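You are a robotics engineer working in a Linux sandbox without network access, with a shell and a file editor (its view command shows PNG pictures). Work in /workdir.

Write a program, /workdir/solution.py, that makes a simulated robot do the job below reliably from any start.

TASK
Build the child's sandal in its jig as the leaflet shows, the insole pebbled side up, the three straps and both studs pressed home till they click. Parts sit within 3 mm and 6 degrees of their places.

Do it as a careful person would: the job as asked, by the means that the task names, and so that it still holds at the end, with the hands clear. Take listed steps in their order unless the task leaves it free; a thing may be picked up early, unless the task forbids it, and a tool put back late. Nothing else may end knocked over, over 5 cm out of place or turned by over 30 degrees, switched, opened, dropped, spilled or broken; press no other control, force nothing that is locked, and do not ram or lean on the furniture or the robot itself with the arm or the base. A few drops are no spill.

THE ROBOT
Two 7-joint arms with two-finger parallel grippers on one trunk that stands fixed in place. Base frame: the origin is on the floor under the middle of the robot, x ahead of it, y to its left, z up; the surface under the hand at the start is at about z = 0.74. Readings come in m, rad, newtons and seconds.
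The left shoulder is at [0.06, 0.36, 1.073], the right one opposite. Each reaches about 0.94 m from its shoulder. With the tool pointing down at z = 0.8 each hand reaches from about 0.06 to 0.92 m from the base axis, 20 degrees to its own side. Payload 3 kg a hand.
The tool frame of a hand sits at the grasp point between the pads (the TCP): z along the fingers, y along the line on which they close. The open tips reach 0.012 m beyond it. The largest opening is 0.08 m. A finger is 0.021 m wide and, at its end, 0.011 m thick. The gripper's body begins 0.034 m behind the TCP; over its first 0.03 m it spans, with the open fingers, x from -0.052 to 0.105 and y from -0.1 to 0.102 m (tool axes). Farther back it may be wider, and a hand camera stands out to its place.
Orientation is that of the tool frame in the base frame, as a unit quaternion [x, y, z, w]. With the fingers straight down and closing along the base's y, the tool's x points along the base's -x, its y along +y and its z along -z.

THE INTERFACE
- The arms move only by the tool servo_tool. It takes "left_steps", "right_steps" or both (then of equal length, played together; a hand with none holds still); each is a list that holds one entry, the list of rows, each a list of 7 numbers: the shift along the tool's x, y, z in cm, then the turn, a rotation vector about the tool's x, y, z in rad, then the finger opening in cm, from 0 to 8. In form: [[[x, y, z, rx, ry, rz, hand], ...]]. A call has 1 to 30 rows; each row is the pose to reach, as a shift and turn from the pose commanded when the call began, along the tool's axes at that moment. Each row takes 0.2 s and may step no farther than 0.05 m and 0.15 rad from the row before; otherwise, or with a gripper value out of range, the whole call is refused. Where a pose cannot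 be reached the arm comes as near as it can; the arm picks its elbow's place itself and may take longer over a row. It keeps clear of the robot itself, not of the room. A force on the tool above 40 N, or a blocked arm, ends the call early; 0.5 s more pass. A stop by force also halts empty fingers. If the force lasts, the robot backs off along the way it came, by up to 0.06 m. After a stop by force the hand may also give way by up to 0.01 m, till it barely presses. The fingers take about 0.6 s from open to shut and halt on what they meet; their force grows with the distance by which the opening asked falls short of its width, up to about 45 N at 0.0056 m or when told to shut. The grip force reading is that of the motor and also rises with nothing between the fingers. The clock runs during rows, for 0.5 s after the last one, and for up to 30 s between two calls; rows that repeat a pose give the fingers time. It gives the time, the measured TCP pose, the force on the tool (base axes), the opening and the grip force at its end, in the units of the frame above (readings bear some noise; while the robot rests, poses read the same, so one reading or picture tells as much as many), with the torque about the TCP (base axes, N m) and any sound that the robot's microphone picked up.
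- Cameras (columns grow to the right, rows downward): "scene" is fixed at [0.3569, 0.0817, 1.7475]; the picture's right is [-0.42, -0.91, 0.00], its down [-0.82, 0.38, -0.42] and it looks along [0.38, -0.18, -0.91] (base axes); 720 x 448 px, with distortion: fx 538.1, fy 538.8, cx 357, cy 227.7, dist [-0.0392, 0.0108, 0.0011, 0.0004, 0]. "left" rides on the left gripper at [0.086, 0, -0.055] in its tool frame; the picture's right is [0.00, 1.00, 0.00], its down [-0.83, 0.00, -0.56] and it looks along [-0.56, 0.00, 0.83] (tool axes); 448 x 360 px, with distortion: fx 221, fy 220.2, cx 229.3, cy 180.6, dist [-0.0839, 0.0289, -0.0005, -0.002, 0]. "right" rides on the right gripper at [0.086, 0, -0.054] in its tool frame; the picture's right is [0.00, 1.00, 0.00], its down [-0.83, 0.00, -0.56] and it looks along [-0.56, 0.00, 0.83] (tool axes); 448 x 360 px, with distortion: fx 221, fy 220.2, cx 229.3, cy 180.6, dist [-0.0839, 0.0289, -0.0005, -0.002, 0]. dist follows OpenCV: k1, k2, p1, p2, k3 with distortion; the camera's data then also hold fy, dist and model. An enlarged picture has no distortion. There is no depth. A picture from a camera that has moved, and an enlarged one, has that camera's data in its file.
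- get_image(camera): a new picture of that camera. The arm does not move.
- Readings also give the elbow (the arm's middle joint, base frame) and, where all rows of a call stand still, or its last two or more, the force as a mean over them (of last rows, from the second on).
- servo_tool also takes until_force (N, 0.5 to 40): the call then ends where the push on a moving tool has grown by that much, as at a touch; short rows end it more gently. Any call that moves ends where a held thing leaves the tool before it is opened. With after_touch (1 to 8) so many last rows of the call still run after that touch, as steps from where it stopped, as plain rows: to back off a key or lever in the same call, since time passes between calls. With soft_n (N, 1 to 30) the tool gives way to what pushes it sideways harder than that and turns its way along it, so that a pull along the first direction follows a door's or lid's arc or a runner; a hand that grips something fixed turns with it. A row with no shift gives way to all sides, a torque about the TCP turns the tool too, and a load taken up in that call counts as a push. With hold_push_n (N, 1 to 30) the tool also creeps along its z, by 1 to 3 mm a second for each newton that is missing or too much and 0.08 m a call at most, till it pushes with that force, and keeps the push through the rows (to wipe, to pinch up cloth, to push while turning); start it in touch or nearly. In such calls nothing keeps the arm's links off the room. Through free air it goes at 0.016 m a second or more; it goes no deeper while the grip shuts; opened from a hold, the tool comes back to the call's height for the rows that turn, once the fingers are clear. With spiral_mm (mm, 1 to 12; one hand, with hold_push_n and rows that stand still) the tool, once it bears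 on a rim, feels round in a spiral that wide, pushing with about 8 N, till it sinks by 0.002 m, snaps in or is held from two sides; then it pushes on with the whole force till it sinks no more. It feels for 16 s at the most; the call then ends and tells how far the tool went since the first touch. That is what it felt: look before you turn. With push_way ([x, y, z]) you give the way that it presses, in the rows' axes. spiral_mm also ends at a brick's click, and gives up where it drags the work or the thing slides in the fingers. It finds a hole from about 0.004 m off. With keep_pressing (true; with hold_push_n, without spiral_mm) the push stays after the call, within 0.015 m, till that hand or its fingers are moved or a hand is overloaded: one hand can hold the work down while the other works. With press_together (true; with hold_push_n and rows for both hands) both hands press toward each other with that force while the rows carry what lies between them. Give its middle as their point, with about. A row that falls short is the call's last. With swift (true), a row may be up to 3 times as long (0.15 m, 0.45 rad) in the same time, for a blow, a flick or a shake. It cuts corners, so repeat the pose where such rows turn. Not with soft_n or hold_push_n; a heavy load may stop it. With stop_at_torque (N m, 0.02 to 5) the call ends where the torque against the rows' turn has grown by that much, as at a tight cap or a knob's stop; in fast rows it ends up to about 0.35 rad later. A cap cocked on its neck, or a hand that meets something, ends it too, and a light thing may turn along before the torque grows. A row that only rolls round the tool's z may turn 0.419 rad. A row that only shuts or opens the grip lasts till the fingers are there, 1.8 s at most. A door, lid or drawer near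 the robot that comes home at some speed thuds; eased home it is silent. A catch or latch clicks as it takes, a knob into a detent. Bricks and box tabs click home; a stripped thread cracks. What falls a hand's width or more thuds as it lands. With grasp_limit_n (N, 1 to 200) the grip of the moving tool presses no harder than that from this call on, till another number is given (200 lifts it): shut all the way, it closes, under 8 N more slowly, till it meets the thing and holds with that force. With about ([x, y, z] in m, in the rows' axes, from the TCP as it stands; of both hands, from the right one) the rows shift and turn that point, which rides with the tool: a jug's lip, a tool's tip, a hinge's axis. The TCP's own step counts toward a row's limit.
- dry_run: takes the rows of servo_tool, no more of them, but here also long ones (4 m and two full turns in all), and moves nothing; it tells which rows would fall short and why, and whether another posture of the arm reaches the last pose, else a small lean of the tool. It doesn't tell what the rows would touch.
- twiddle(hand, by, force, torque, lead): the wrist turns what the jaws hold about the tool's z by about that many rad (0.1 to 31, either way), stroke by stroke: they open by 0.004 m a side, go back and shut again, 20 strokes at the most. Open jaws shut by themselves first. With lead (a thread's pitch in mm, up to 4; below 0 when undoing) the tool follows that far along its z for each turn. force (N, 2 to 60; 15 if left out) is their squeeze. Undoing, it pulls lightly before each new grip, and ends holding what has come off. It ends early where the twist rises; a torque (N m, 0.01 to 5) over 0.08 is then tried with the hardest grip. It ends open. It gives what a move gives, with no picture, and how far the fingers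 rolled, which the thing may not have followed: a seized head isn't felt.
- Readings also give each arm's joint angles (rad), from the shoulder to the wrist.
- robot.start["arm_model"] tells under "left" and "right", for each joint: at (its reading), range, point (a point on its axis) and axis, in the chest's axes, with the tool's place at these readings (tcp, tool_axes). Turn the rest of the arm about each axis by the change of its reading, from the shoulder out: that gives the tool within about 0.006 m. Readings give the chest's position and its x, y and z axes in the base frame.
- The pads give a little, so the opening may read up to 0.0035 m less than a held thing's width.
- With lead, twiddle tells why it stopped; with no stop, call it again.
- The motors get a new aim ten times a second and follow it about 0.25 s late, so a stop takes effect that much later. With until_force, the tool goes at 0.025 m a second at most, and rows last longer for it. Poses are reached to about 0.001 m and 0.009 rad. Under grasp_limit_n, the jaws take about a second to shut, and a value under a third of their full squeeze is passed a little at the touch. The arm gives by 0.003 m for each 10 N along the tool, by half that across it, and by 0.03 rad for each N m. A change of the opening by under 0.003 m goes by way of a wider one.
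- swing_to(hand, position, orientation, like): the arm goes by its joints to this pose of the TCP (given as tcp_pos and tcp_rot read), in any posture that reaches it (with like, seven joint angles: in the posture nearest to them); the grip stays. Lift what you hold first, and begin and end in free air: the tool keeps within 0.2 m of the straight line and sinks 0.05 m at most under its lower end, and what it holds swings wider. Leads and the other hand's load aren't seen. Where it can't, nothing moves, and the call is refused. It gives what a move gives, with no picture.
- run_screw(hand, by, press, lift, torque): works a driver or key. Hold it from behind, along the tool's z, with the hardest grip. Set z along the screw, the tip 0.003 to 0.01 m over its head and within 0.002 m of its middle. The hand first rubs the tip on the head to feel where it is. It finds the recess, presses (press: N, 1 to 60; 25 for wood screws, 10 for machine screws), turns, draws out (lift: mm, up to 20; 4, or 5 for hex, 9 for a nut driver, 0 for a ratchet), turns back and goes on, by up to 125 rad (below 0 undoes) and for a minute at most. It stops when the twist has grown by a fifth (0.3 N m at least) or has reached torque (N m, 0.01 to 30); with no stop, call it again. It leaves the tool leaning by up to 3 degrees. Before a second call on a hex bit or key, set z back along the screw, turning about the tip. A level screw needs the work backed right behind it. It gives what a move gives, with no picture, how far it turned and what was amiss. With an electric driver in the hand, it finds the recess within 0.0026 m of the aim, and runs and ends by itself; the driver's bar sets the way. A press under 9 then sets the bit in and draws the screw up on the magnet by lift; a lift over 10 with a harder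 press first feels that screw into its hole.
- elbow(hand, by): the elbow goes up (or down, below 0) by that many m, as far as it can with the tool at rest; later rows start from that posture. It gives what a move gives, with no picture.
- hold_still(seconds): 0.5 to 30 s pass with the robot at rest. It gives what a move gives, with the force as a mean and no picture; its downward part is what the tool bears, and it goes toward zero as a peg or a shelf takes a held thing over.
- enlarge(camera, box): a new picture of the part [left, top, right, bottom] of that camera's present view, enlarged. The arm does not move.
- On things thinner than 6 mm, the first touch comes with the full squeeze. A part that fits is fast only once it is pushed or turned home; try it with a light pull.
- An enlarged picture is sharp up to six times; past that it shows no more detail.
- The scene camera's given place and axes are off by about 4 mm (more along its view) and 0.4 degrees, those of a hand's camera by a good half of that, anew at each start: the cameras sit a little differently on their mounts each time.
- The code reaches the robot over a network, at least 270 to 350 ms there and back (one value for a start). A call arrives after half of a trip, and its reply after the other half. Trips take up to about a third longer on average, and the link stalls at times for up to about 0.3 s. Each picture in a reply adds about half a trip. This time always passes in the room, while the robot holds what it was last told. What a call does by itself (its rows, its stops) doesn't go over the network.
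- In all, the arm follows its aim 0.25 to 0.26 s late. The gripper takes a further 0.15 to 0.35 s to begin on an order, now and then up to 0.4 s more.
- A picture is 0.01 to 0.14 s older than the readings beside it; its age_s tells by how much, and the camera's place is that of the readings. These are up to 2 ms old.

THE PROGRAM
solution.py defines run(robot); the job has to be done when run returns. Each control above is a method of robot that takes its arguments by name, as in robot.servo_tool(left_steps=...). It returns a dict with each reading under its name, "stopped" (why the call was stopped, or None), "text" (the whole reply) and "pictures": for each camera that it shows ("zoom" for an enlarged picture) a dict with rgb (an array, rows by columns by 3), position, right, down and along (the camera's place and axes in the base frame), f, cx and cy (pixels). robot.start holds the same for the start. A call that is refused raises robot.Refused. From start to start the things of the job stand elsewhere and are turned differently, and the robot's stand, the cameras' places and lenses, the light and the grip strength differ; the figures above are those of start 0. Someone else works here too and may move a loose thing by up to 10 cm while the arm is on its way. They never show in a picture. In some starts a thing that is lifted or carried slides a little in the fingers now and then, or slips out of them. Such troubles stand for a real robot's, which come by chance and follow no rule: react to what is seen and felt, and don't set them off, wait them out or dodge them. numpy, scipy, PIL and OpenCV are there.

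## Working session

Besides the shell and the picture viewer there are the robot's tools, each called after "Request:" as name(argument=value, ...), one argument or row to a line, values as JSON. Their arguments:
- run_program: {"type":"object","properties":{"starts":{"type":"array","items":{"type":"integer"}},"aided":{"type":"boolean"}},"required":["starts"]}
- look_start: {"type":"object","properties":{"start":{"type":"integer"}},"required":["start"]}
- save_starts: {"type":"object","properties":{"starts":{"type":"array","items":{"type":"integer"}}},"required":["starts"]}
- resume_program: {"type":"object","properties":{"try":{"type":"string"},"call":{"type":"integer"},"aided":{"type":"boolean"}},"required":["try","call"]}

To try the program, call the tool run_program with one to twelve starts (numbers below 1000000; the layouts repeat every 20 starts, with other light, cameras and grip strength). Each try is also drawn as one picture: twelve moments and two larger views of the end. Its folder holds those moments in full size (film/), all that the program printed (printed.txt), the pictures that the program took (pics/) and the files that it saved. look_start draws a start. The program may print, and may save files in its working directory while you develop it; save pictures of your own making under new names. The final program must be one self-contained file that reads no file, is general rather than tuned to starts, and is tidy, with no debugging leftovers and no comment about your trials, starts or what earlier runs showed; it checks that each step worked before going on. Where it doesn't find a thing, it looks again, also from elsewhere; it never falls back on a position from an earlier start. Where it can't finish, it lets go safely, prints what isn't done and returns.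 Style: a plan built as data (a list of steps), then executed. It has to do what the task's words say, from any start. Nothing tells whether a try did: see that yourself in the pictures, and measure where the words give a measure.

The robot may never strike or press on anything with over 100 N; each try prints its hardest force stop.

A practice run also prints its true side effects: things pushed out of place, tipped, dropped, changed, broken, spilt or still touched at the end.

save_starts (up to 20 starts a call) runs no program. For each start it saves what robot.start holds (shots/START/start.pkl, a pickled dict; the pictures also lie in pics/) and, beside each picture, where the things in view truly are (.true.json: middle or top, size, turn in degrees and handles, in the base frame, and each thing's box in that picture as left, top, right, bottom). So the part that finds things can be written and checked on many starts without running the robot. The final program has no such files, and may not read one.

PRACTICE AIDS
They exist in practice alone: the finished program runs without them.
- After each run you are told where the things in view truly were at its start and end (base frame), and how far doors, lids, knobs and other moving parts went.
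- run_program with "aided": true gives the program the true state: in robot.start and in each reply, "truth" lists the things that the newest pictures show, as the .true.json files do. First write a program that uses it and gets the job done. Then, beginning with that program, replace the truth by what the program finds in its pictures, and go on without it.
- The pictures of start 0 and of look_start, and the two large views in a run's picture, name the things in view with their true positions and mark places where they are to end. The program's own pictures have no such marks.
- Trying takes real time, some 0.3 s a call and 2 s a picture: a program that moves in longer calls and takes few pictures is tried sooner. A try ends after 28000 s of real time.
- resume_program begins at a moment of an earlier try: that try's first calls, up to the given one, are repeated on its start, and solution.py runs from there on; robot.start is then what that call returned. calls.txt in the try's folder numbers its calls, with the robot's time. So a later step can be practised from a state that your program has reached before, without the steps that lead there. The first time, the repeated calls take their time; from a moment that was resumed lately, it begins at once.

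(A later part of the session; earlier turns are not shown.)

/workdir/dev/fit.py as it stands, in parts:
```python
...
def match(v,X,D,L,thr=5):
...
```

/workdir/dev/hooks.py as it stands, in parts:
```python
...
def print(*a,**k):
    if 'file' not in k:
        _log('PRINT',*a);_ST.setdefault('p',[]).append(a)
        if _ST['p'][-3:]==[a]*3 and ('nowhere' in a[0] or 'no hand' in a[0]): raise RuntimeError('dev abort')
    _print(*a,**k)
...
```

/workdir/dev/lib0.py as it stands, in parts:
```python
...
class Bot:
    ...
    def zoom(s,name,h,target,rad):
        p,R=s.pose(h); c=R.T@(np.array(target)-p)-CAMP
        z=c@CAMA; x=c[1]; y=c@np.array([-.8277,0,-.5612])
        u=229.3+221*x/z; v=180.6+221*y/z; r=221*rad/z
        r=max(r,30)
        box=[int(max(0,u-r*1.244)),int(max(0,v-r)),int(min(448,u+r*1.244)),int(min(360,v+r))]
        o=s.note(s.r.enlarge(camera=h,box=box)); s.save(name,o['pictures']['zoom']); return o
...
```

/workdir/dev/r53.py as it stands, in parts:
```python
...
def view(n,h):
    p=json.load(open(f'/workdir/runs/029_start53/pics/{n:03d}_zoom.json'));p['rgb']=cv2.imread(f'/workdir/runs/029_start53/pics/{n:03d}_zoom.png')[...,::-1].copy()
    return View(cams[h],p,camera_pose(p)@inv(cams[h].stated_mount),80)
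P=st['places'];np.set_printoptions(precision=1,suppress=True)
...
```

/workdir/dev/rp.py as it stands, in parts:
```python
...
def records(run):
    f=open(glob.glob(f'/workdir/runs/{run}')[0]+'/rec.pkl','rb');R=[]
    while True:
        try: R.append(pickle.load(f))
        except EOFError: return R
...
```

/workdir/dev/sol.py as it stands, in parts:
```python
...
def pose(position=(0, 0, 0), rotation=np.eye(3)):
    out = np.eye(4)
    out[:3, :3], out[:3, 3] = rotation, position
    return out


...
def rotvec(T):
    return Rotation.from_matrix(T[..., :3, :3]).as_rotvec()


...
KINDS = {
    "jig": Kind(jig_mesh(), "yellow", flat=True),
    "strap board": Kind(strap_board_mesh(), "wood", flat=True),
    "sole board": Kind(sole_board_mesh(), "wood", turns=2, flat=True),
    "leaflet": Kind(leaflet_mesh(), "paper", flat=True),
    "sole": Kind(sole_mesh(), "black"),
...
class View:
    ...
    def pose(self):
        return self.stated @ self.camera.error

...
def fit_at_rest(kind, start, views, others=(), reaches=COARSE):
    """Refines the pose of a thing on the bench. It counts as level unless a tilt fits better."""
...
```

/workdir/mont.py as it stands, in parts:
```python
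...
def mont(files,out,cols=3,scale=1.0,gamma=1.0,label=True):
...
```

```bash
cd /workdir/dev; export OMP_NUM_THREADS=1 OPENBLAS_NUM_THREADS=1; ls ../runs/029_start53/pics/*zoom.png | sed 's/.*\///' | cut -c1-3 | awk '$1>95 && $1<215' | tr '\n' ' '; cat > r53b.py <<'E'
exec(open('r53.py').read().split("for h in ('left','right'):")[0])
for h,pair in (('left',(214,216)),('left',(223,225)),('left',(244,246)),('left',(263,266)),('right',(311,313)),('right',(359,361)),('right',(421,423)),('left',(421,423))):
    vs=[view(n,h) for n in pair]
    oth=[(KINDS[k].mesh,a) for k,a in P.items() if k!='sole']
    f=fit_at_rest(KINDS['sole'],P['sole'],vs,oth)
    print(h,pair,f.pose[:3,3],np.degrees(rotvec(f.pose)),np.round(f.grade,2))
fs=[f for f in sorted(glob.glob('/workdir/runs/029_start53/pics/*zoom.png')) if 80<int(os.path.basename(f)[:3])<212]
mont(fs,'../pics/m.png',6,.66)
E
python3 r53b.py; sed -n 160,192p ../runs/029_start53/calls.txt | tr '\n' ';'
```

```text
108 110 114 116 120 130 132 143 146 148 150 154 163 165 175 177 179 182 186 195 197 209 211 214 ['shank', 'cushion', 'ring', 'sole']
left (214, 216) [611.6  67.1 756.6] [ 1.1  2.8 -0.2] 0.73
left (223, 225) [611.4  67.2 756.6] [ 1.3  2.8 -0.2] 0.74
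left (244, 246) [611.4  67.  756.7] [ 0.8  2.8 -0.2] 0.75
left (263, 266) [611.5  66.9 756.7] [ 0.7  2.9 -0.2] 0.74
right (311, 313) [611.7  66.8 757.4] [ 0.7  2.8 -0.1] 0.78
right (359, 361) [613.3  66.  755.7] [ 0.4  2.  -0.1] 0.75
right (421, 423) [613.   67.1 754.5] [-0.2 -0.1  0.2] 0.65
left (421, 423) [613.6  66.2 752.1] [0.  0.  0.1] 0.77
160 307.7 s servo_tool;161 309.3 s servo_tool;162 310.5 s servo_tool;163 312.9 s swing_to;164 314.2 s hold_still;165 314.5 s enlarge;166 316.4 s servo_tool;167 316.7 s enlarge;168 319.0 s servo_tool;169 320.2 s servo_tool;170 321.4 s servo_tool;171 323.0 s servo_tool;172 324.0 s servo_tool;173 325.4 s servo_tool;174 327.6 s servo_tool;175 329.2 s servo_tool;176 330.5 s swing_to;177 332.3 s servo_tool;178 332.6 s enlarge;179 336.1 s swing_to;180 336.4 s enlarge;181 346.2 s swing_to;182 346.6 s enlarge;183 352.3 s swing_to;184 352.6 s enlarge;185 358.3 s swing_to;186 358.6 s enlarge;187 362.1 s swing_to;188 362.4 s enlarge;189 370.4 s swing_to;190 370.7 s enlarge;191 375.1 s swing_to;192 375.4 s enlarge;
```

View /workdir/pics/m.png

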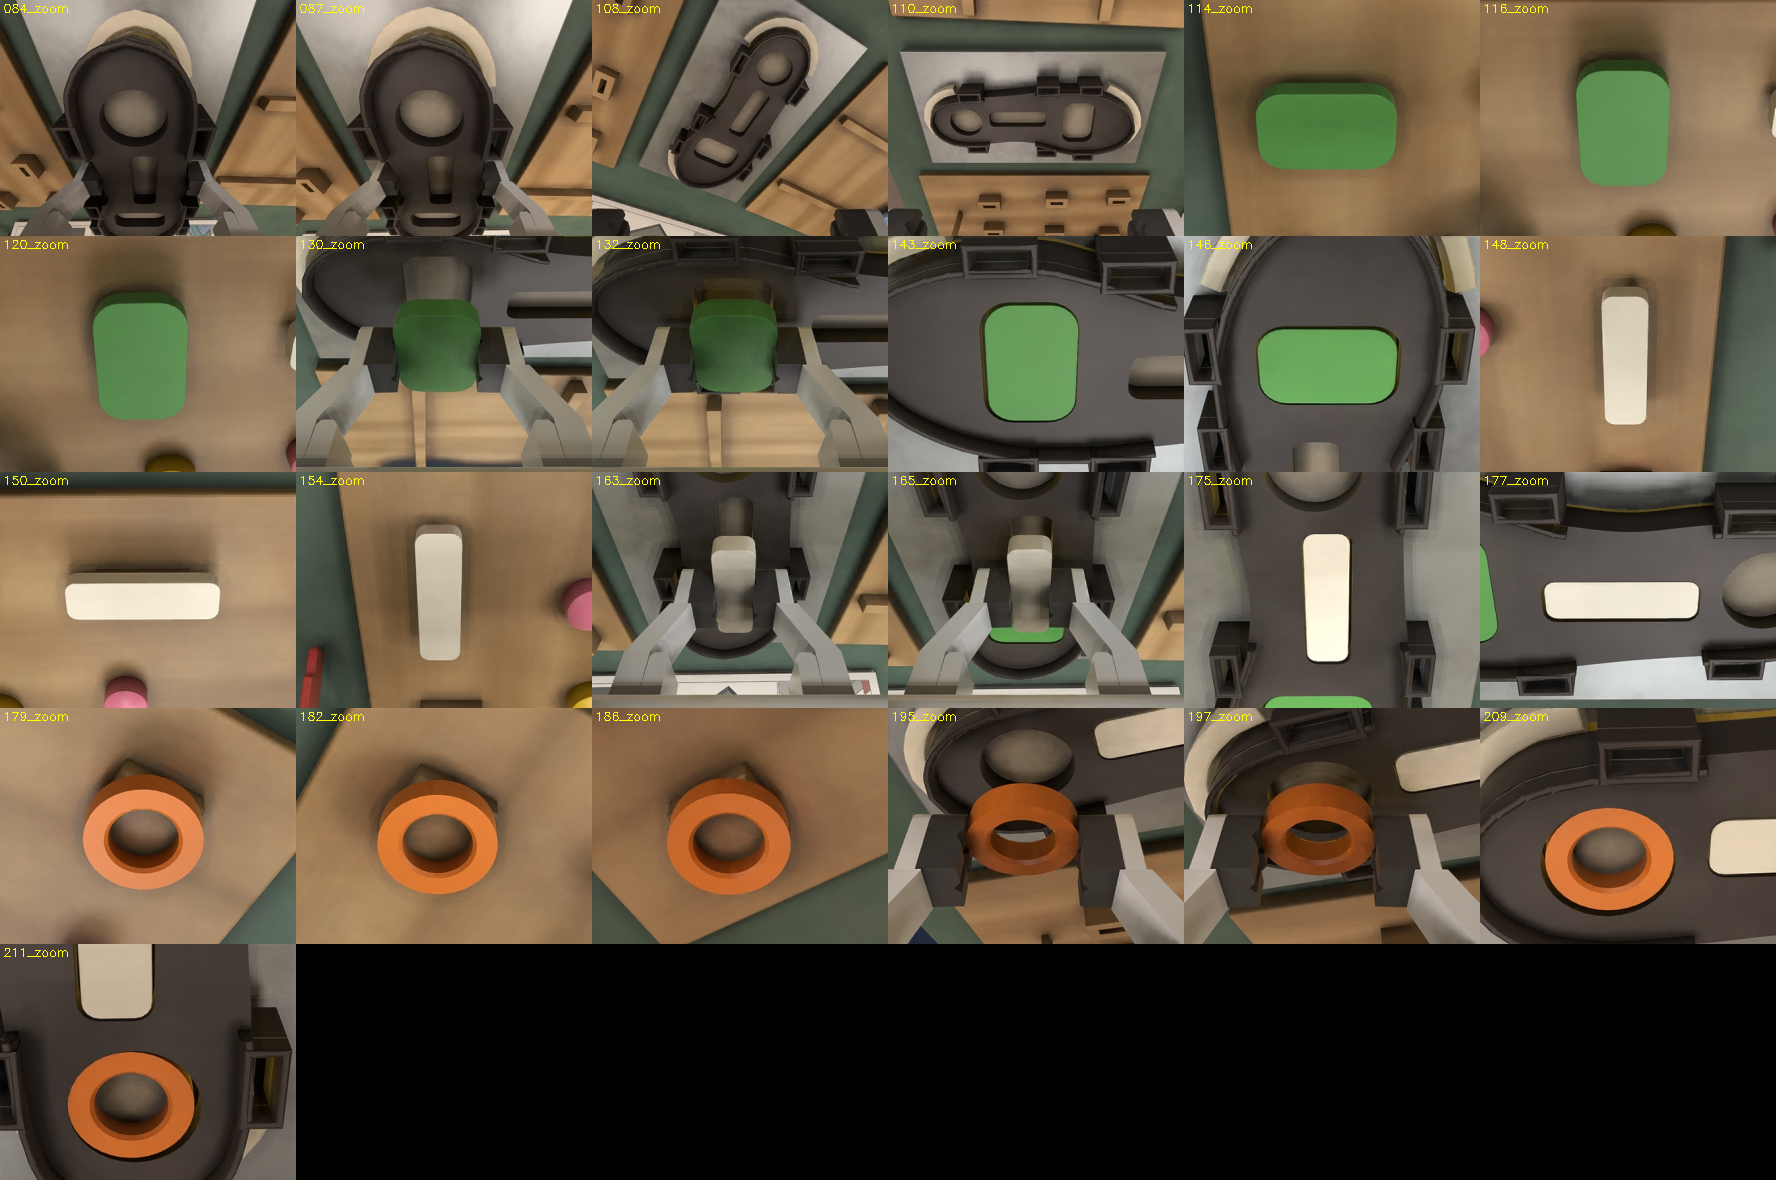

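```bash
cd /workdir; cat src/50_planning.py
```

```text
# ---------------------------------------------------------------- room for the hand

# Boxes (low corner, high corner, spacing of test points) in the tool frame. For a finger, y
# counts outward from the face of its pad.
TIP = 12.0
FINGER = (((-9, 0, -6), (9, 13, TIP), 3.5), ((-11, 7, -15), (11, 20, -6), 5),
          ((-11, 11, -34), (11, 25.5, -15), 6))
BODY = (((-22, -102, -60), (22, 102, -34), 9), ((-32, -102, -145), (32, 102, -60), 13),
        ((-52, -17, -82), (-29, 17, -45), 9), ((60, -15, -90), (109, 15, -50), 9),
        ((-18, 44, -34), (18, 80, -25), 9), ((-18, -80, -34), (18, -44, -25), 9),
        ((-55, -55, -260), (55, 55, -100), 30))


def skin(boxes):
    """Points on the faces of boxes, but for those that face the wrist."""
    points = []
    for low, high, spacing in boxes:
        ticks = [np.linspace(a, b, int((b - a) / spacing) + 2) for a, b in zip(low, high)]
        grid = np.stack(np.meshgrid(*ticks), -1).reshape(-1, 3)
        points.append(grid[(grid[:, :2] == low[:2]).any(1) | (grid == high).any(1)])
    return np.vstack(points)


FINGER_SKIN, BODY_SKIN = skin(FINGER), skin(BODY)


def finger_points(width, gap):
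    """Points of the room that the fingers sweep as they close by gap each on that width."""
    one = FINGER_SKIN + np.outer(width / 2 + gap * (FINGER_SKIN[:, 1] > 5), Y)
    return np.vstack([one, one * (1, -1, 1)])


def fits_in_hand(points, width, spare=0):
    """Whether points in the tool frame stay out of the hand when the pads are that far apart."""
    folded = np.c_[points[:, 0], np.abs(points[:, 1]) - width / 2 - 2, points[:, 2]]
    return not any(((p > np.subtract(low, room)) & (p < np.add(high, room))).all(1).any()
                   for p, boxes, room in ((folded, FINGER, spare), (points, BODY, 3 + 3 * spare))
                   for low, high, _ in boxes)


def way_out(kind, at, tool, width, upward=Z):
    """The move that takes open fingers clear of a part: upward, or backward if they would catch."""
    cloud = apply(inv(tool) @ at, kind.mesh.cloud)
    if all(fits_in_hand(cloud - rise * upward @ tool[:3, :3], width) for rise in range(3, 40, 3)):
        return pose(12 * upward)
    return pose(-25 * tool[:3, 2])


class Relief:
    """A height map of the bench with some (mesh, pose) things on it, in 1 mm cells. `snags` are
    tool poses at which a grasp failed although the map showed room for it."""
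    CORNER, SIZE = np.array([150, -750]), np.array([1100, 1500])

    def __init__(self, things, snags):
        heights = np.full(self.SIZE, TABLE, np.float32)
        tris = np.vstack([np.zeros((0, 3, 3))] + [apply(at, m.points)[m.faces] for m, at in things])
        tris = tris[np.argsort(tris[..., 2].max(1))]
        cells = np.rint(tris[..., :2] - self.CORNER).astype(np.int32)[..., ::-1].copy()
        for corners, top in zip(cells, tris[..., 2].max(1).tolist()):
            cv2.fillConvexPoly(heights, corners, top)
        self.maps, self.snags = {0: heights}, snags

    def grown(self, margin):
        if margin not in self.maps:
            disc = cv2.getStructuringElement(cv2.MORPH_ELLIPSE if margin < 8 else cv2.MORPH_RECT,
                                             (2 * margin + 1,) * 2)
            self.maps[margin] = cv2.dilate(self.maps[0], disc)
        return self.maps[margin]

    def headroom(self, poses, points, margin):
        """For each pose, how far the points stay above all that lies within margin of them."""
        room = [np.zeros(0)]
        for first in range(0, len(poses), 500):
            world = apply(poses[first:first + 500], points)
            cells = np.clip(world[..., :2] - self.CORNER + 0.5, 0, self.SIZE - 1).astype(int)
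            room.append((world[..., 2] - self.grown(margin)[cells[..., 0], cells[..., 1]]).min(1))
        return np.concatenate(room)


# ---------------------------------------------------------------- grasps

@dataclass
class Grasp:
    """A tool pose in a thing's own frame, the width between the pads, their skew against the
    thing's faces, how poor a hold it is, how awkward it is for setting the thing in, and how
    much the width may change as the thing turns between the pads."""
    tool: np.ndarray
    width: float
    skew: float = 0.0
    cost: float = 0.0
    awkward: float = 0.0
    slack: float = 0.0

    def holds(self, opening):
        return max(self.width - 4.5 - self.slack, 0.8) < opening < self.width + 2.5 + self.slack


LEANS, HALF_ROUND = range(-50, 51, 10), range(-90, 91, 10)
ALL_ROUND, FINELY_ROUND = range(-180, 180, 10), range(-180, 180, 5)
ACROSS_X, ACROSS_Y, ACROSS_Z = [turn(Z, 90)], [np.eye(4)], [turn(X, 90)]
EITHER_WAY = [np.eye(4), turn(Z, 180)]


def pinches(point, frames, width, bites, leans=LEANS, skews=(0,), cost=0.0, awkward=0.0):
    """Grasps round a point. The pads close along the y of a frame, and the hand leans about that
    line or is skewed out of square. `bites` maps how far the tips go past the point to a cost."""
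    grasps = []
    for frame, bite, lean, skew in itertools.product(frames, bites, leans, skews):
        anchor = (-4.5 * np.clip(np.sin(np.radians(2 * lean)) * 1.5, -1, 1), 0,
                  TIP - bite - width / 2 * abs(np.sin(np.radians(skew))))
        tool = pose(point) @ frame @ DOWN @ turn(Y, lean) @ turn(X, skew) @ inv(pose(anchor))
        grasps.append(Grasp(tool, width, skew, cost + bites[bite] + abs(skew) / 2.5, awkward))
    return grasps


def insert_grasps(frames, width, **options):
    bites = {5.5: 0, 3.3: 1, 0.6: 3}
    return pinches((0, 0, INSERT / 2), frames, width, bites, HALF_ROUND, **options)


def face_grasps(rim, leans=(0,)):
    """For an insert that stands on its edge: by its two faces, near the top."""
    return pinches((0, rim - 4, INSERT / 2), [turn(X, -90)], INSERT, {4: 0, 1: 2}, leans,
                   cost=2, awkward=30)


def arch_grasps(name):
    """By the edges of the band at or beside its crown, or by one leg."""
    height, width = POST_FOOT[name] - 4.5, BAND_WIDTH[name]
    crown = pinches((0, 0, height), ACROSS_X, width, {11: 0, 7: 2}, skews=(0, 6, -6, 12, -12))
    beside = [pinches((0, y, height - y * y / 110), ACROSS_X, width, {10: 0, 6: 2}, cost=abs(y) / 4,
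                      awkward=10 * (abs(y) > 10)) for y in (-18, -8, 8, 18)]
    legs = [pinches((0, HALF_SPAN[name], z), EITHER_WAY, 3.6, {5: 0, 0: 1}, range(70, 300, 10),
                    cost=3) for z in (0, -5)]
    return sum(beside + legs, crown)


def stud_grasps(width):
    return [*pinches((0, 0, 4.5), ACROSS_Y, width, {6: 0, 3.7: 0.3, 2: 1.3, 1: 2}, FINELY_ROUND),
            *pinches((0, 0, 6), ACROSS_Z, 13, {4: 0}, (0,), cost=4, awkward=30)]


GRASPS = {
    "sole": pinches((-18, 3.95, 9), EITHER_WAY, 58.3, {6: 0, 1: 2}),
    "insole": [*pinches((-18, 3.95, 3.6), EITHER_WAY, 50.3, {5.2: 0, 2.9: 1, 0.3: 3}),
               *pinches((-52, 1, 3.6), EITHER_WAY, 48.7, {2.9: 1, 0.3: 3}, range(140, 221, 20))],
    "cushion": [*insert_grasps(ACROSS_X, 30, skews=(0, 5, -5, 8, -8)),
                *insert_grasps(ACROSS_Y, 46, cost=0.5)],
    "shank": [*insert_grasps(ACROSS_Y, 16), *insert_grasps(ACROSS_X, 56, cost=1.5),
              *face_grasps(8, LEANS)],
    "ring": [*insert_grasps(ACROSS_Y, 31.1), *face_grasps(15.5)],
    "core": [*insert_grasps(ACROSS_Y, 17), *face_grasps(8.5)],
    "toe strap": arch_grasps("toe strap"),
    "instep strap": arch_grasps("instep strap"),
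    "heel strap": [*pinches((0, 0, 24), EITHER_WAY, 65.8, {9: 0}, ALL_ROUND),
                   *pinches((3, 0, 30), EITHER_WAY, 65.8, {4: 1.5}, ALL_ROUND),
                   *pinches((0, 0, 0), EITHER_WAY, 65.8, {6: 2}, ALL_ROUND, awkward=30),
                   *pinches((-46.7, 0, 38.6), ACROSS_X, 3.8, {5: 2}, ALL_ROUND, awkward=30),
                   *pinches((-46.7, 0, 38.6), [turn(X, 90)], 16.1, {5: 2}, ALL_ROUND, awkward=30),
                   *(grasp for y in (31, -31) for z, awkward in ((24, 3), (0, 30)) for grasp in
                     pinches((0, y, z), EITHER_WAY, 3.8, {9: 2}, ALL_ROUND, awkward=awkward))],
    "pink stud": stud_grasps(19),
    "yellow stud": stud_grasps(22),
}
GRASPS = {name: [g for g in grasps
                 if fits_in_hand(apply(inv(g.tool), KINDS[name].mesh.cloud), g.width)]
          for name, grasps in GRASPS.items()}
PICK_GAP, TIGHT_GAPS = 4.0, (4.0, 2.0, 1.2)
LONG_PARTS = ("sole", "insole")


def rough_grasps(name, at):
    """Grasps good enough to lift a thing out of a tight spot: wherever pads that come from above
    would meet it on two opposite sides."""
    mesh, grasps = KINDS[name].mesh, []
    for yaw, lean, skew in itertools.product(range(0, 180, 10), range(-45, 46, 15), (0, 15, -15)):
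        frame = pose(apply(at, mesh.centre)) @ turn(Z, yaw) @ DOWN @ turn(Y, lean) @ turn(X, skew)
        frame = inv(at) @ frame
        cloud = apply(inv(frame), mesh.cloud)
        for x in np.linspace(-1, 1, 9) * min(0.45 * np.ptp(cloud[:, 0]), 50):
            strip = cloud[np.abs(cloud[:, 0] - x) < 9]
            low, high = strip[:, 1].min(initial=99), strip[:, 1].max(initial=-99)
            inner = strip[np.abs(strip[:, 0] - x) < 7]
            sides = [inner[np.abs(inner[:, 1] - y) < 0.6] for y in (low, high)]
            if high - low > 76 or not all(map(len, sides)):
                continue
            first, second = (np.array([side[:, 0].mean(), side[:, 2].min()]) for side in sides)
            askew = np.linalg.norm(first - second) / (high - low)
            for bite, cost in ((6.5, 0), (4, 1), (2, 3)) if askew < 0.6 else ():
                tool = shift(x, (low + high) / 2, max(first[1], second[1]) + bite - TIP)
                if fits_in_hand(cloud[:600] - tool[:3, 3], high - low):
                    cost += 6 * askew + (abs(first[0] - x) + abs(second[0] - x)) / 5 + abs(x) / 12
                    grasps += [Grasp(frame @ tool @ spin, np.ceil(high - low), cost=cost, slack=5)
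                               for spin in EITHER_WAY]
    return grasps


class Access:
    """How well each hand can hold a thing at one pose: `cost` by hand, twin and grasp, and `lift`,
    how far above that pose the fingers must let go. More lift than `proud` rules a grasp out.
    `best` is the cost with the best twin; `flush` is the same with no lift at all."""

    def __init__(self, hands, relief, grasps, poses, gap, proud=0.0):
        self.poses = poses
        self.tools = poses[:, None] @ np.array([g.tool for g in grasps])
        tilt = angle(self.tools[..., :3, 2], -Z)
        cost = (tilt / 25) ** 2 + [g.cost / 2 for g in grasps]
        cost[tilt >= (62 if gap >= 0 else 72)] = np.inf
        for snag in relief.snags:
            turned = np.linalg.norm(rotvec((inv(snag) @ self.tools).reshape(-1, 4, 4)), axis=1)
            near = np.linalg.norm((self.tools - snag)[..., :3, 3], axis=-1) < 25
            cost += 6 * near * np.exp(-(turned.reshape(cost.shape) / 0.45) ** 2)
        self.lift = np.zeros(cost.shape)
        widths = np.array([g.width for g in grasps])
        margin = max(0, int(gap / 2))
        for width in np.unique(widths):
            live, fingers = np.isfinite(cost) & (widths == width), finger_points(width, gap)
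            room = relief.headroom(self.tools[live], fingers, margin)
            self.lift[live] = np.maximum(0.4 - room, 0)
            live &= self.lift <= proud + 0.01
            tight = -relief.headroom(self.tools[live], fingers, 5) - self.lift[live]
            cost[live] += np.clip(tight, 0, 3) / 3
        live = np.isfinite(cost) & (self.lift <= proud + 0.01)
        body = relief.headroom(self.tools[live], BODY_SKIN, 3 if 0 < gap < PICK_GAP else 7)
        self.lift[live] = np.maximum(self.lift[live], (1.5 if 0 < gap < PICK_GAP else 3) - body)
        cost += self.lift / 8 + np.maximum(self.lift - 11, 0)
        cost[self.lift > proud + 0.01] = np.inf
        live = self.clear = np.isfinite(cost)
        self.cost = np.array([cost] * len(hands))
        for number, hand in enumerate(hands):
            if live.any():
                self.cost[number][live] += hand.arm.solve(self.tools[live])[1]

    @property
    def best(self):
        return self.cost.min(1)

    @property
    def flush(self):
        return np.where(self.lift > 0.01, np.inf, self.cost).min(1)


@dataclass
class Carry:
    """One pick and one put. The grasp is in the frame of the thing as it was found, and `goal` is
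    the look-alike of the asked pose that suits the arm. The fingers open by `gap` on each side.
    With an `onward` carry, the goal is in the air and the other hand takes the thing from there."""
    hand: Hand
    grasp: Grasp
    goal: np.ndarray
    final: bool
    gap: float = PICK_GAP
    onward: "Carry" = None


def join(hands, grasps, at, pick, put, final):
    """The best carry from one Access to another."""
    hand, grasp = np.unravel_index(np.argmin(pick.best + put.best), pick.best.shape)
    first, second = pick.cost[hand, :, grasp].argmin(), put.cost[hand, :, grasp].argmin()
    twin = inv(at) @ pick.poses[first]
    return Carry(hands[hand], replace(grasps[grasp], tool=twin @ grasps[grasp].tool),
                 put.poses[second] @ inv(twin), final)


def shortlist(costs, cheapest, others):
    """Flat indices of the cheapest few of the finite costs, and of a spread of the others."""
    order = np.argsort(costs, axis=None)[:np.isfinite(costs).sum()]
    return sorted({*order[:cheapest], *order[::len(order) // others + 1]})


REGRASP_COST, HANDOVER_COST, DROP = 5.0, 6.0, 9.0
STANDOFF = shift(z=-100)


def hands_apart(first, second):
    """Whether two hands can come up to these grasps of one thing, and back off, and not touch."""
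    for one, other in ((first, second), (second, first)):
        points = np.vstack([BODY_SKIN, finger_points(one.width, PICK_GAP)])
        for own, theirs in ((0, 0), (20, 0), (0, 20), (50, 0), (0, 50)):
            relative = shift(z=theirs) @ inv(other.tool) @ one.tool @ shift(z=-own)
            if not fits_in_hand(apply(relative, points), other.width + 4, 4):
                return False
    return True


def meeting(relief, kind, holders, spot):
    """The cost and pose of the best way for two (hand, grasp) to hold a thing above a spot."""
    left, right = (grasp.tool[:3, 2] for _, grasp in sorted(holders, key=lambda h: h[0].side))
    across = aligned(right - left, Y) @ pose(-kind.mesh.centre)
    poses = np.array([pose(spot + height * Z) @ turn(Z, yaw) @ turn(Y, roll) @ across
                      for height in (110, 170) for yaw in (-25, 0, 25)
                      for roll in range(0, 360, 20)])
    cost = (poses[:, 2, 3] - spot[2]) / 100
    for hand, grasp in holders:
        tools = poses @ grasp.tool
        tilt = angle(tools[:, :3, 2], -Z)
        live = np.isfinite(cost) & (tilt < 105) & (relief.headroom(tools, BODY_SKIN[::3], 18) > 25)
        cost[~live] = np.inf
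        if live.any():
            near, strain = hand.arm.solve(tools[live])
            back, more = hand.arm.solve(tools[live] @ STANDOFF)
            smooth = np.abs(near - back).max(1) < 0.7
            cost[live] += np.where(smooth, (strain + more + tilt[live] / 45) / 2, np.inf)
    return cost.min(), poses[cost.argmin()]


def plan_handover(hands, relief, name, at, pick, put, spot):
    """The cost and first carry of the best way to the goal by way of both hands."""
    kind, grasps, pairs = KINDS[name], GRASPS[name], []
    for giver, taker in ((0, 1), (1, 0)):
        for a, b, twin in itertools.product(shortlist(pick.cost[giver], 10, 24),
                                            shortlist(put.cost[taker], 10, 14), kind.twins()):
            (_, first), (facing, second) = divmod(a, len(grasps)), divmod(b, len(grasps))
            onward = Carry(hands[taker], replace(grasps[second], tool=twin @ grasps[second].tool),
                           put.poses[facing] @ inv(twin), True)
            grasp = replace(grasps[first], tool=inv(at) @ pick.tools.reshape(-1, 4, 4)[a])
            cost = pick.cost[giver].flat[a] + put.cost[taker].flat[b]
            pairs.append((cost, hands[giver], grasp, onward))
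    pairs.sort(key=lambda pair: pair[0])
    clear = (pair for pair in pairs if hands_apart(pair[2], pair[3].grasp))
    best = np.inf, None
    for tried, (cost, hand, grasp, onward) in enumerate(itertools.islice(clear, 60)):
        if cost > best[0] or best[1] and tried > 20:
            break
        more, goal = meeting(relief, kind, [(hand, grasp), (onward.hand, onward.grasp)], spot)
        if cost + more < best[0]:
            best = cost + more, Carry(hand, grasp, goal, False, onward=onward)
    return best


def plan_carry(hands, relief, name, at, goal, proud, resting_poses, middle):
    """The first carry on the best way to the goal: straight there, by way of resting poses, or
    from hand to hand above the middle of the bench."""
    kind, grasps, twins = KINDS[name], GRASPS[name], KINDS[name].twins()
    rolled = turn(Z, 0 if kind.turns else np.degrees(np.arctan2(at[2, 1], at[2, 0])))
    pick = Access(hands, relief, grasps, at @ rolled @ twins, PICK_GAP)
    put = Access(hands, relief, grasps, goal @ twins, 0, proud)
    put.cost += [grasp.awkward for grasp in grasps]
    ways = [((pick.best + put.best).min(), join(hands, grasps, at, pick, put, True))]
    if ways[0][0] > REGRASP_COST + 2 and np.isfinite(pick.best.min() + put.best.min()):
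        stops = [Access(hands, relief, grasps, rest @ twins, PICK_GAP, DROP)
                 for rest in resting_poses()]
        for stop in stops:
            stop.cost += stop.lift / 2
        arrive = np.reshape([stop.best for stop in stops], (-1, put.best.size))
        leave = np.reshape([stop.flush for stop in stops], (-1, put.best.size))
        onward = (leave + put.best.ravel()).min(1)
        for _ in range(2):
            onward = np.minimum(onward, [((arrive + row).min(1) + onward).min() + REGRASP_COST
                                         for row in leave])
        total = (arrive + pick.best.ravel()).min(1) + REGRASP_COST + onward
        if stops:
            ways.append((total.min(), join(hands, grasps, at, pick, stops[total.argmin()], False)))
        if kind.mesh.radius > 35:
            cost, carry = plan_handover(hands, relief, name, at, pick, put, middle)
            ways.append((cost + HANDOVER_COST, carry))
    cost, carry = min(ways, key=lambda way: way[0])
    return carry if np.isfinite(cost) else None


def plan_removal(hands, relief, name, at, spots):
    """The best carry that takes a thing to one of the spots, and levels it on the way if it can."""
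    kind = KINDS[name]
    grasps = [replace(grasp, tool=twin @ grasp.tool, cost=grasp.cost - 2)
              for twin in kind.twins(step=30) for grasp in GRASPS[name]] + rough_grasps(name, at)
    righting = rotvec(aligned(at[:3, 2] * (np.sign(at[2, 2]) if kind.flips else 1), Z))
    tilt, rests, slants = np.degrees(np.linalg.norm(righting)), [], []
    corrections = (0, 35, 55, 70) if kind.mesh.radius < 35 else (0, 45 * (tilt < 55))
    for by in np.unique(np.minimum(corrections, tilt)):
        attitude = turn(unit(righting), by) @ pose(rotation=at[:3, :3])
        rests += rest_at(kind, relief, spots, attitude, 45 if name in LONG_PARTS else 360)
        slants += [tilt - by] * (len(rests) - len(slants))
    for gap in TIGHT_GAPS if rests else ():
        costs = Access(hands, relief, grasps, at[None], gap).best.min(0)
        some = [grasps[k] for k in shortlist(costs, 30, 120)]
        if some:
            pick = Access(hands, relief, some, at[None], gap)
            put = Access(hands, relief, some, np.array(rests), PICK_GAP, DROP)
            put.cost += put.lift / 2 + np.clip(np.array(slants)[:, None] - 20, 0, 90) / 4
            if np.isfinite((pick.best + put.best).min()):
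                return replace(join(hands, some, at, pick, put, False), gap=gap)
    return None


def rest_at(kind, relief, spots, attitude, swing=360):
    """Poses in which a thing stands on one of the spots in that attitude, facing various ways."""
    poses = np.array([pose(spot) @ turn(Z, yaw) @ attitude @ pose(-kind.mesh.centre)
                      for spot in spots for yaw in range(0, swing, 45)]).reshape(-1, 4, 4)
    poses[:, 2, 3] -= relief.headroom(poses, np.vstack([kind.mesh.points, kind.mesh.cloud]), 0)
    return list(poses)
```

```bash
cd /workdir; cat src/20_shapes.py | sed -n 95,271p; sed -n 1,30p src/10_geometry.py
```

```text
def widened(polygon, by):
    along = unit(np.roll(polygon, -1, 0) - polygon)
    normal = np.c_[along[:, 1], -along[:, 0]]
    mitre = normal + np.roll(normal, 1, 0)
    return polygon + by * mitre / np.sum(mitre * normal, 1, keepdims=True)


def stack(levels, endless=False):
    return [np.c_[polygon, np.full(len(polygon), z)] for polygon, z in levels], endless


def prism(polygon, bottom, top):
    return stack([(polygon, bottom), (polygon, top)])


def lathe(profile, endless=False):
    return stack([(circle(r), z) for r, z in profile], endless)


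LAST_X = (-101.6, -97.7, -90.7, -81.7, -71.7, -59.8, -45.8, -33.9, -21.9, -10.0, 2.0,
          14.0, 25.9, 37.9, 49.8, 60.8, 71.7, 81.7, 89.7, 95.7, 100.6)
LAST_LEFT = (10.0, 16.4, 22.3, 26.2, 27.9, 28.9, 29.5, 30.5, 31.5, 32.9, 34.4, 36.1, 37.3,
             37.2, 36.9, 34.1, 30.4, 25.1, 19.3, 13.0, 4.3)
LAST_RIGHT = (-9.8, -16.2, -22.1, -26.0, -27.6, -27.9, -26.6, -25.6, -24.2, -25.0, -26.4,
              -30.3, -34.7, -38.2, -38.7, -38.5, -37.3, -34.1, -30.4, -25.5, -18.7)
LAST = np.vstack([(-104.0, 0.1), np.c_[LAST_X, LAST_RIGHT], (104.0, -7.5),
                  np.c_[LAST_X, LAST_LEFT][::-1]])
BED, RIM, INSERT, TAB, PLATE, BOARD = 16.0, 22.0, 8.0, 12.0, 12.0, 8.0
POCKET_FLOOR = 7.7
POCKETS = {"ring": (-69.0, 0.1), "shank": (-16.0, 4.0), "cushion": (46.0, -1.0)}
SOCKETS = {"heel strap": (-60.0, 0.6), "instep strap": (14.0, 1.8), "toe strap": (54.1, -0.8)}
HALF_SPAN = {"heel strap": 31.0, "instep strap": 37.6, "toe strap": 40.25}
POST_FOOT = {"instep strap": 49.3, "toe strap": 33.5}
BAND_WIDTH = {"instep strap": 24.0, "toe strap": 21.0}


def fence(corners, profile):
    """A wall along some corners of the sole's outline; the profile is (outward, height)."""
    return np.stack([np.c_[widened(LAST, out)[corners], np.full(len(corners), z)]
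                     for out, z in profile], 1), False


def sole_mesh():
    rim = ((0, BED), (0, RIM), (-1.6, RIM), (-3, BED))
    solids = [prism(LAST, 0, BED), fence(range(-7, 8), rim), fence(range(11, 34), rim)]
    socket = ((21.6, 10.4, 0), (21.6, 10.4, RIM), (18.5, 7.3, RIM), (15.5, 4.3, RIM - 2.5),
              (15.5, 4.3, 0))
    for (name, (x, y)), side in itertools.product(SOCKETS.items(), (1, -1)):
        at = (x, y + side * HALF_SPAN[name])
        solids.append(stack([(oblong(a, b) + at, z) for a, b, z in socket], endless=True))
    mouths = {"ring": circle(16.45), "shank": oblong(57.8, 17.7, 4.5),
              "cushion": oblong(31.8, 47.8, 9.5)}
    return Mesh(solids, [prism(mouths[n] + POCKETS[n], BED - 0.1, BED) for n in POCKETS])


def jig_mesh():
    guide = ((10.15, 0), (10.15, 10), (3, 10), (0.6, 6), (0.6, 0))
    return Mesh([prism(widened(LAST, 0.45), -0.1, 0)],
                [prism(oblong(248.8, 138.8), -PLATE, -0.1),
                 fence(range(-4, 5), guide), fence(range(17, 28), guide)])


def tabs(name):
    steps = ((13, 1.8, -TAB), (15, 3.8, 1 - TAB), (15, 3.8, 0))
    return [stack([(oblong(a, b) + (0, side * HALF_SPAN[name]), z) for a, b, z in steps])
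            for side in (1, -1)]


def band(line, thickness):
    """The two faces of a band that follows a line in a plane."""
    along = unit(np.gradient(line, axis=0))
    out = np.c_[along[:, 1], -along[:, 0]] * thickness / 2
    return line + out, line - out


def arch_mesh(name, upright, rise, flatness):
    a, half, foot = np.linspace(0, np.pi, 21), HALF_SPAN[name], POST_FOOT[name]
    arc = np.c_[half * np.sign(np.cos(a)) * np.abs(np.cos(a)) ** flatness,
                upright + rise * np.abs(np.sin(a)) ** flatness]
    outer, inner = band(np.vstack([(half, 0), arc, (-half, 0)]), 3.4)
    w = BAND_WIDTH[name] / 2
    loops = [[(w, *o), (-w, *o), (-w, *i), (w, *i)] for o, i in zip(outer, inner)]
    post = lathe([(2.9, foot), (2.9, foot + 6.2), (2.1, foot + 7)])
    return Mesh([(loops, False), *tabs(name), prism(circle(7.9, 16), foot - 3, foot)], [post])


def heel_mesh():
    a, half = np.linspace(0, np.pi, 19), HALF_SPAN["heel strap"]
    outer, inner = band(np.c_[-10.2 - 36.5 * np.sin(a), half * np.cos(a)], 3.8)
    loops = [[(*o, z), (*o, z - 16.1), (*i, z - 16.1), (*i, z)]
             for o, i, z in zip(outer, inner, 36.4 + 10.3 * np.sin(a))]
    legs = [prism(oblong(20.4, 3.8) + (0, y), 0, 36.4) for y in (half, -half)]
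    return Mesh([(loops, False), *legs, *tabs("heel strap")])


def stud_mesh(r):
    return Mesh([lathe([(0.1, 7.5), (3.2, 7.5), (3.2, 1.2), (4.4, 0), (r, 0), (r, 8.6),
                        (0.85 * r, 10.4), (0.55 * r, 12.2), (0.1, 13)])])


def strap_board_mesh():
    holders = [prism(oblong(28, 20) + (x, 50 + side * HALF_SPAN[name]), 0, 14)
               for name, x in (("heel strap", -60), ("instep strap", 30), ("toe strap", 112))
               for side in (1, -1)]
    pegs = [prism(circle(r, 8) + (118, y), 0, h) for y in (-36, -93) for r, h in ((7, 8), (3, 15))]
    stands = [prism(oblong(a, b) + at, 0, h) for a, b, at, h in (
        (5, 14, (-105, 50), 44), (24, 24, (-105, -90), 7.5), (11, 11, (-115, -30), 7.5),
        (48, 9, (-25, -90), 7.5), (22, 38, (52, -85), 7.5))]
    return Mesh([prism(oblong(300, 250), -BOARD, 0)], holders + pegs + stands)


def sole_board_mesh():
    rails = [prism(oblong(10, 220) + (x, 0), 0, 10) for x in (-57, 54)]
    return Mesh([prism(oblong(260, 250), -BOARD, 0)], rails)


def leaflet_mesh():
    return Mesh([stack([(oblong(193 - 190 * t, 420) + (96.5 + 39 * t, 0), 265 * t)
                        for t in np.linspace(0, 1, 25)])])


def clutter_mesh():
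    """Stands for whatever lies on the tables on either side, as seen from the jig."""
    return Mesh([prism(oblong(700, 400) + (0, y), 0, 45 - PLATE) for y in (-710, 710)])


def finger_mesh(opening):
    levels = ((9, 0, 14.3, 12), (9, 0, 14.3, -6), (9, 7, 15, -6.1), (11, 16, 25.5, -23),
              (11, 11, 25.5, -34))
    return Mesh([stack([(oblong(2 * w, b - a) + (0, side * (opening + a + b) / 2), z)
                        for w, a, b, z in levels]) for side in (1, -1)])


@dataclass
class Kind:
    """What a thing looks like. `turns` is its symmetry about its z: 1, 2, or 0 if round.
    `flips` says it is the same upside down; `flat` that it only ever lies flat. `rim` is a second
    look by which to find it."""
    mesh: Mesh
    colour: str
    turns: int = 1
    flips: bool = False
    flat: bool = False
    rim: "Kind" = None

    def twins(self, step=15):
        """All the poses, in the thing's own frame, that look alike."""
        spins = [turn(Z, a) for a in range(0, 360, 360 // self.turns if self.turns else step)]
        flip = shift(z=INSERT) @ turn(X, 180)
        return np.array(spins + [s @ flip for s in spins if self.flips])


def grey_strap(mesh):
    """Other things are grey too, so on its side this is known by the bright line of its rim."""
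    rim = copy.copy(mesh)
    rim.cloud = mesh.cloud[mesh.cloud[:, 0] > np.where(mesh.cloud[:, 2] < 0, 7.4, 10.3)]
    return Kind(mesh, "grey", turns=2, rim=Kind(rim, "ridge"))


KINDS = {
    "jig": Kind(jig_mesh(), "yellow", flat=True),
    "strap board": Kind(strap_board_mesh(), "wood", flat=True),
    "sole board": Kind(sole_board_mesh(), "wood", turns=2, flat=True),
    "leaflet": Kind(leaflet_mesh(), "paper", flat=True),
    "sole": Kind(sole_mesh(), "black"),
    "insole": Kind(Mesh([prism(widened(LAST, -3.85), 0, 6.8)]), "blue"),
    "cushion": Kind(Mesh([prism(oblong(30, 46, 8.8), 0, INSERT)]), "green", turns=2, flips=True),
    "shank": Kind(Mesh([prism(oblong(56, 16, 4), 0, INSERT)]), "steel", turns=2, flips=True),
    "ring": Kind(Mesh([lathe([(15.55, 0), (15.55, INSERT), (10.2, INSERT), (9.25, INSERT - 1),
                              (9.25, 0)], endless=True)]), "orange", turns=0, flips=True),
    "core": Kind(Mesh([prism(circle(8.5), 0, INSERT)]), "purple", turns=0, flips=True),
    "toe strap": grey_strap(arch_mesh("toe strap", 14.1, 16.3, 1.09)),
    "instep strap": Kind(arch_mesh("instep strap", 12.0, 34.0, 1.0), "teal", turns=2),
    "heel strap": Kind(heel_mesh(), "red"),
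    "pink stud": Kind(stud_mesh(9.5), "pink", turns=0),
    "yellow stud": Kind(stud_mesh(11.0), "yellow", turns=0),
}
"""Builds the child's sandal in its jig, following the leaflet.

The job is the list PLAN at the end of this file. Every part is found by fitting its shape to
pictures from the hand cameras, gripped in a way that suits both where it lies and where it goes,
measured again in the fingers, set in under a force guard and checked before the next step.

Lengths are millimetres, angles degrees unless marked, poses 4 x 4 matrices in the base frame.
"""
import copy
import itertools
import re
from dataclasses import dataclass, replace
from typing import Callable

import cv2
import numpy as np
from scipy import fft, ndimage
from scipy.spatial.transform import Rotation

X, Y, Z = np.eye(3)
TABLE = 740.0
HANDS = ("left", "right")


class Trouble(Exception):
    """A step did not go as expected."""


# ---------------------------------------------------------------- poses
```

```bash
cd /workdir/dev; export OMP_NUM_THREADS=1 OPENBLAS_NUM_THREADS=1; cat > rel.py <<'E'
from rp import *
import re
np.set_printoptions(precision=1,suppress=True,linewidth=200)
tot={}
for d in sorted(sum((glob.glob(f'/workdir/runs/{r}_start*') for r in sys.argv[1:]),[])):
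    run=os.path.basename(d)
    try: R=records(run)
    except Exception as e: print(run,e);continue
    picks=[(int(m[1]),m[2]) for m in (re.match(r'\[(\d+) \d+s\] picked (.*) [-0-9.]+$',l.strip()) for l in open(d+'/dev.txt')) if m]
    for k in range(2,len(R)-1):
        n,a,r=R[k]
        if n!='servo_tool' or isinstance(r,str) or R[k-1][0]!='servo_tool': continue
        h='left' if 'left_steps' in a else 'right';rows=np.array(a[h+'_steps'][0]);p=R[k-1][2]
        if isinstance(p,str) or h+'_opening' not in p: continue
        if len(rows)==2 and np.abs(rows[:,:6]).max()<1e-6 and abs(rows[0,6]*10-1000*p[h+'_opening']-5.2)<1e-3:
            name=[x for c,x in picks if c<k][-1];f=np.array(r[h+'_ft_force']);tot[name]=tot.get(name,0)+1
            short=rows[0,6]*10-1000*r[h+'_opening']
            if np.linalg.norm(f[:2])>1.8 or abs(f[2])>2.5 or short>1.2: print(run,k,name,'before',np.array(p[h+'_ft_force']),'after',f,'short',round(short,1),'z',round(1000*r[h+'_tcp_pos'][2],1),'next',np.array(R[k+1][2][h+'_ft_force']),round(rows[0,6]*10-1000*R[k+1][2][h+'_opening'],1))
print(tot)
E
python3 rel.py 026 027 028 030 | cut -c1-170 | tail -70
```

```text
028_start46 364 heel strap before [2.8 1.2 1.6] after [ 1.4 -1.2 -1. ] short 0.4 z 799.0 next [ 0.2 -0.1  0.4] 0.4
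028_start60 118 cushion before [ 0.5 -0.7  0. ] after [-1.7  2.2  0.2] short 0.6 z 786.6 next [-1.4  0.3  0.1] 0.6
{'sole': 36, 'cushion': 46, 'shank': 36, 'ring': 34, 'core': 34, 'insole': 33, 'toe strap': 36, 'instep strap': 33, 'heel strap': 36, 'pink stud': 34, 'yellow stud': 33}
```

```bash
cd /workdir; for r in 029 030; do echo $r; awk '{d=$2-p;p=$2; c=substr($4,1,2); if(c=="se")c="v"; if(c=="sw")c="W"; if(c=="en")c="\n"$1" E"; if(c=="ho")c="h"; if($4!="enlarge") printf " %s%.1f",c,d; else printf "%s",c}' runs/${r}_start71/calls.txt | awk 'NF>5' ; done; grep -E "plan|DONE" runs/030_start71/dev.txt | cut -c1-100
```

```text
029
60 E v3.8 v2.4 v2.2 v1.7 v1.2 W5.6 h1.4
70 E v2.7 v1.2 v1.4 v1.3 v1.3 v1.6 v1.5 v1.3 v1.3 v1.3 v1.3 v1.5 v2.5 v2.3 v1.6 W2.0 v1.4
98 E v3.8 v2.5 v1.6 v1.7 v1.3 W2.8 h1.5 v2.0
109 E v2.1 v1.3 v1.3 v1.1 v1.6 v2.3 v1.7 W1.5 v2.0
128 E v3.8 v2.5 v2.1 v1.9 v1.6 W2.5 h1.3 v2.8
139 E v2.2 v1.3 v1.5 v1.0 v1.5 v2.3 v1.5 W1.4 v1.6
158 E v3.9 v2.5 v1.6 v1.7 v1.3 W3.8 h1.4 v2.2
169 E v2.4 v1.3 v1.3 v1.2 v1.6 v2.2 v1.6 W1.2 v2.0
188 E v3.7 v2.5 v1.7 v1.7 v1.3 W2.4 h1.4 v2.1
199 E v2.1 v1.3 v1.6 v1.1 v1.7 v2.2 v1.5 W1.4 v2.0
231 E v3.7 v2.5 v2.2 v1.7 v1.1 W2.6 h1.4
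241 E v2.3 v1.3 v1.8 v1.1 v1.5 v2.3 v1.8 W1.5 v1.7
261 E v3.2 v2.4 v1.7 v1.7 v1.3 W3.9 h1.4 v1.1
272 E v2.2 v1.3 v1.3 v1.2 v1.8 v1.6 v1.8 v1.5 v1.6 v1.3 v1.3 v3.0 v2.3 v1.4 W3.6 v2.1
300 E v2.4 v2.5 v1.7 v1.6 v1.3 W2.8 h1.3 v2.0
311 E v2.4 v1.2 v1.4 v1.3 v1.3 v1.7 v1.7 v1.7 v1.5 v1.3 v1.2 v1.3 v2.0 v2.3 v1.2 W1.4 v1.9
339 E v1.6 v3.4 v2.5 v2.3 v1.7 v1.5 W5.9 h1.4 v2.7
351 E v2.4 v1.3 v1.3 v1.3 v1.2 v1.7 v1.7 v1.8 v1.5 v1.2 v1.7 v2.3 v1.3 W1.3
376 E v4.0 v2.5 v1.7 v1.7 v1.4 W2.7 h1.4 v1.3
387 E v2.3 v1.3 v1.2 v1.3 v1.7 v1.7 v1.3 v1.3 v1.3 v2.1 v2.3 v1.4 W4.5 W3.7
413 E v4.4 v2.6 v1.7 v1.7 v1.3 W6.6 h1.4
423 E v2.4 v1.3 v1.3 v1.2 v1.7 v1.7 v1.3 v1.3 v1.2 v2.2 v2.3 v1.3 W4.6 v2.0
030
60 E v3.5 v2.5 v2.2 v1.8 v1.0 W5.7 h1.3
70 E v2.5 v1.2 v1.3 v1.3 v1.4 v1.7 v1.3 v1.3 v1.3 v1.2 v1.3 v1.3 v1.3 v2.3 v2.3 v1.6 W1.9 v1.6
99 E v3.8 v2.5 v1.6 v1.7 v1.3 W2.2 h1.4 v1.3
110 E v2.3 v1.9 v1.0 v1.7 v2.3 v1.7 W1.3 v2.1
128 E v3.7 v2.5 v2.3 v1.7 v1.5 W2.3 h1.4 v2.7
139 E v2.2 v1.3 v1.3 v1.1 v1.6 v2.3 v1.4 W1.3 v1.5
158 E v3.8 v2.5 v1.7 v1.7 v1.3 W3.7 h1.4 v2.0
169 E v2.3 v1.9 v1.1 v1.7 v2.3 v1.5 W1.2 v1.7
188 E v3.8 v2.5 v1.8 v1.7 v1.4 W4.4 h1.4 v2.1
200 E v2.3 v1.4 v1.3 v1.1 v1.7 v2.3 v1.5 W1.2 v2.1
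231 E v3.7 v2.6 v2.1 v1.7 v1.1 W2.6 h1.4
241 E v2.2 v1.3 v1.3 v1.6 v1.2 v1.4 v1.3 v1.1 v1.9 v2.2 v1.6 W1.6 v1.6
265 E v3.1 v2.5 v1.7 v1.7 v1.4 W3.9 h1.4 v1.1
276 E v2.1 v1.4 v1.3 v1.3 v1.6 v1.8 v1.6 v1.7 v1.5 v1.1 v1.3 v2.1 v2.3 v1.4 W2.8 v1.9
304 E v2.3 v2.5 v1.5 v1.7 v1.4 W2.7 h1.4 v1.3
315 E v2.2 v1.4 v1.2 v1.3 v1.3 v1.7 v1.7 v1.7 v1.3 v1.3 v1.3 v1.5 v2.3 v1.5 W1.3 v1.7
342 E v1.6 v3.3 v2.5 v2.2 v1.7 v1.5 W6.0 h1.4 v2.7
354 E v2.4 v1.4 v1.2 v1.3 v1.7 v1.7 v1.7 v1.9 v1.3 v1.4 v1.7 v2.3 v1.3 W1.3
379 E v4.0 v2.5 v1.7 v1.7 v1.3 W2.5 h1.3 v1.3
390 E v2.2 v1.4 v1.3 v1.3 v1.6 v1.5 v1.4 v1.3 v1.1 v1.3 v1.9 v2.3 v1.3 W1.3 v2.1
417 E v4.4 v2.5 v1.7 v1.7 v1.3 W2.8 h1.4
427 E v2.3 v1.3 v1.2 v1.3 v1.7 v1.7 v1.3 v1.1 v1.3 v2.2 v2.3 v1.2 W3.8 v1.9
[57 131s] plan sole left final w58.3 tilt 0/0 0.13
[91 190s] DONE sole
[96 202s] plan cushion right final w30 tilt 20/20 0.32
[121 245s] DONE cushion
[125 254s] plan shank right final w56 tilt 0/0 0.12
[151 298s] DONE shank
[155 306s] plan ring right final w31.1 tilt 0/0 0.36
[180 353s] DONE ring
[184 361s] plan core left final w17 tilt 1/0 0.70
[212 413s] DONE core
[224 438s] DONE core
[228 447s] plan insole left final w50.3 tilt 0/0 0.15
[257 497s] DONE insole
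[262 508s] plan toe strap right final w21.0 tilt 20/20 0.47
[296 571s] DONE toe strap
[301 586s] plan instep strap right final w24.0 tilt 10/10 0.44
[334 641s] DONE instep strap
[338 649s] plan heel strap left final w65.8 tilt 42/10 0.16
[371 713s] DONE heel strap
[376 726s] plan pink stud right final w19 tilt 10/10 0.85
[409 788s] DONE pink stud
[414 800s] plan yellow stud right final w22 tilt 5/5 1.49
[444 854s] DONE yellow stud
```

```bash
cd /workdir; cat > solution.py <<'E'
def run(robot):
    s = robot.start
    print(s.get("stopped"), [l for l in s["text"].split("\n") if "force" in l or "opening" in l or "heard" in l or "tcp_pos" in l][:10])
    for t in s.get("truth") or []:
        if "sole" in str(t.get("name", "")) : print(t)
E
```

```text
(no output)
```

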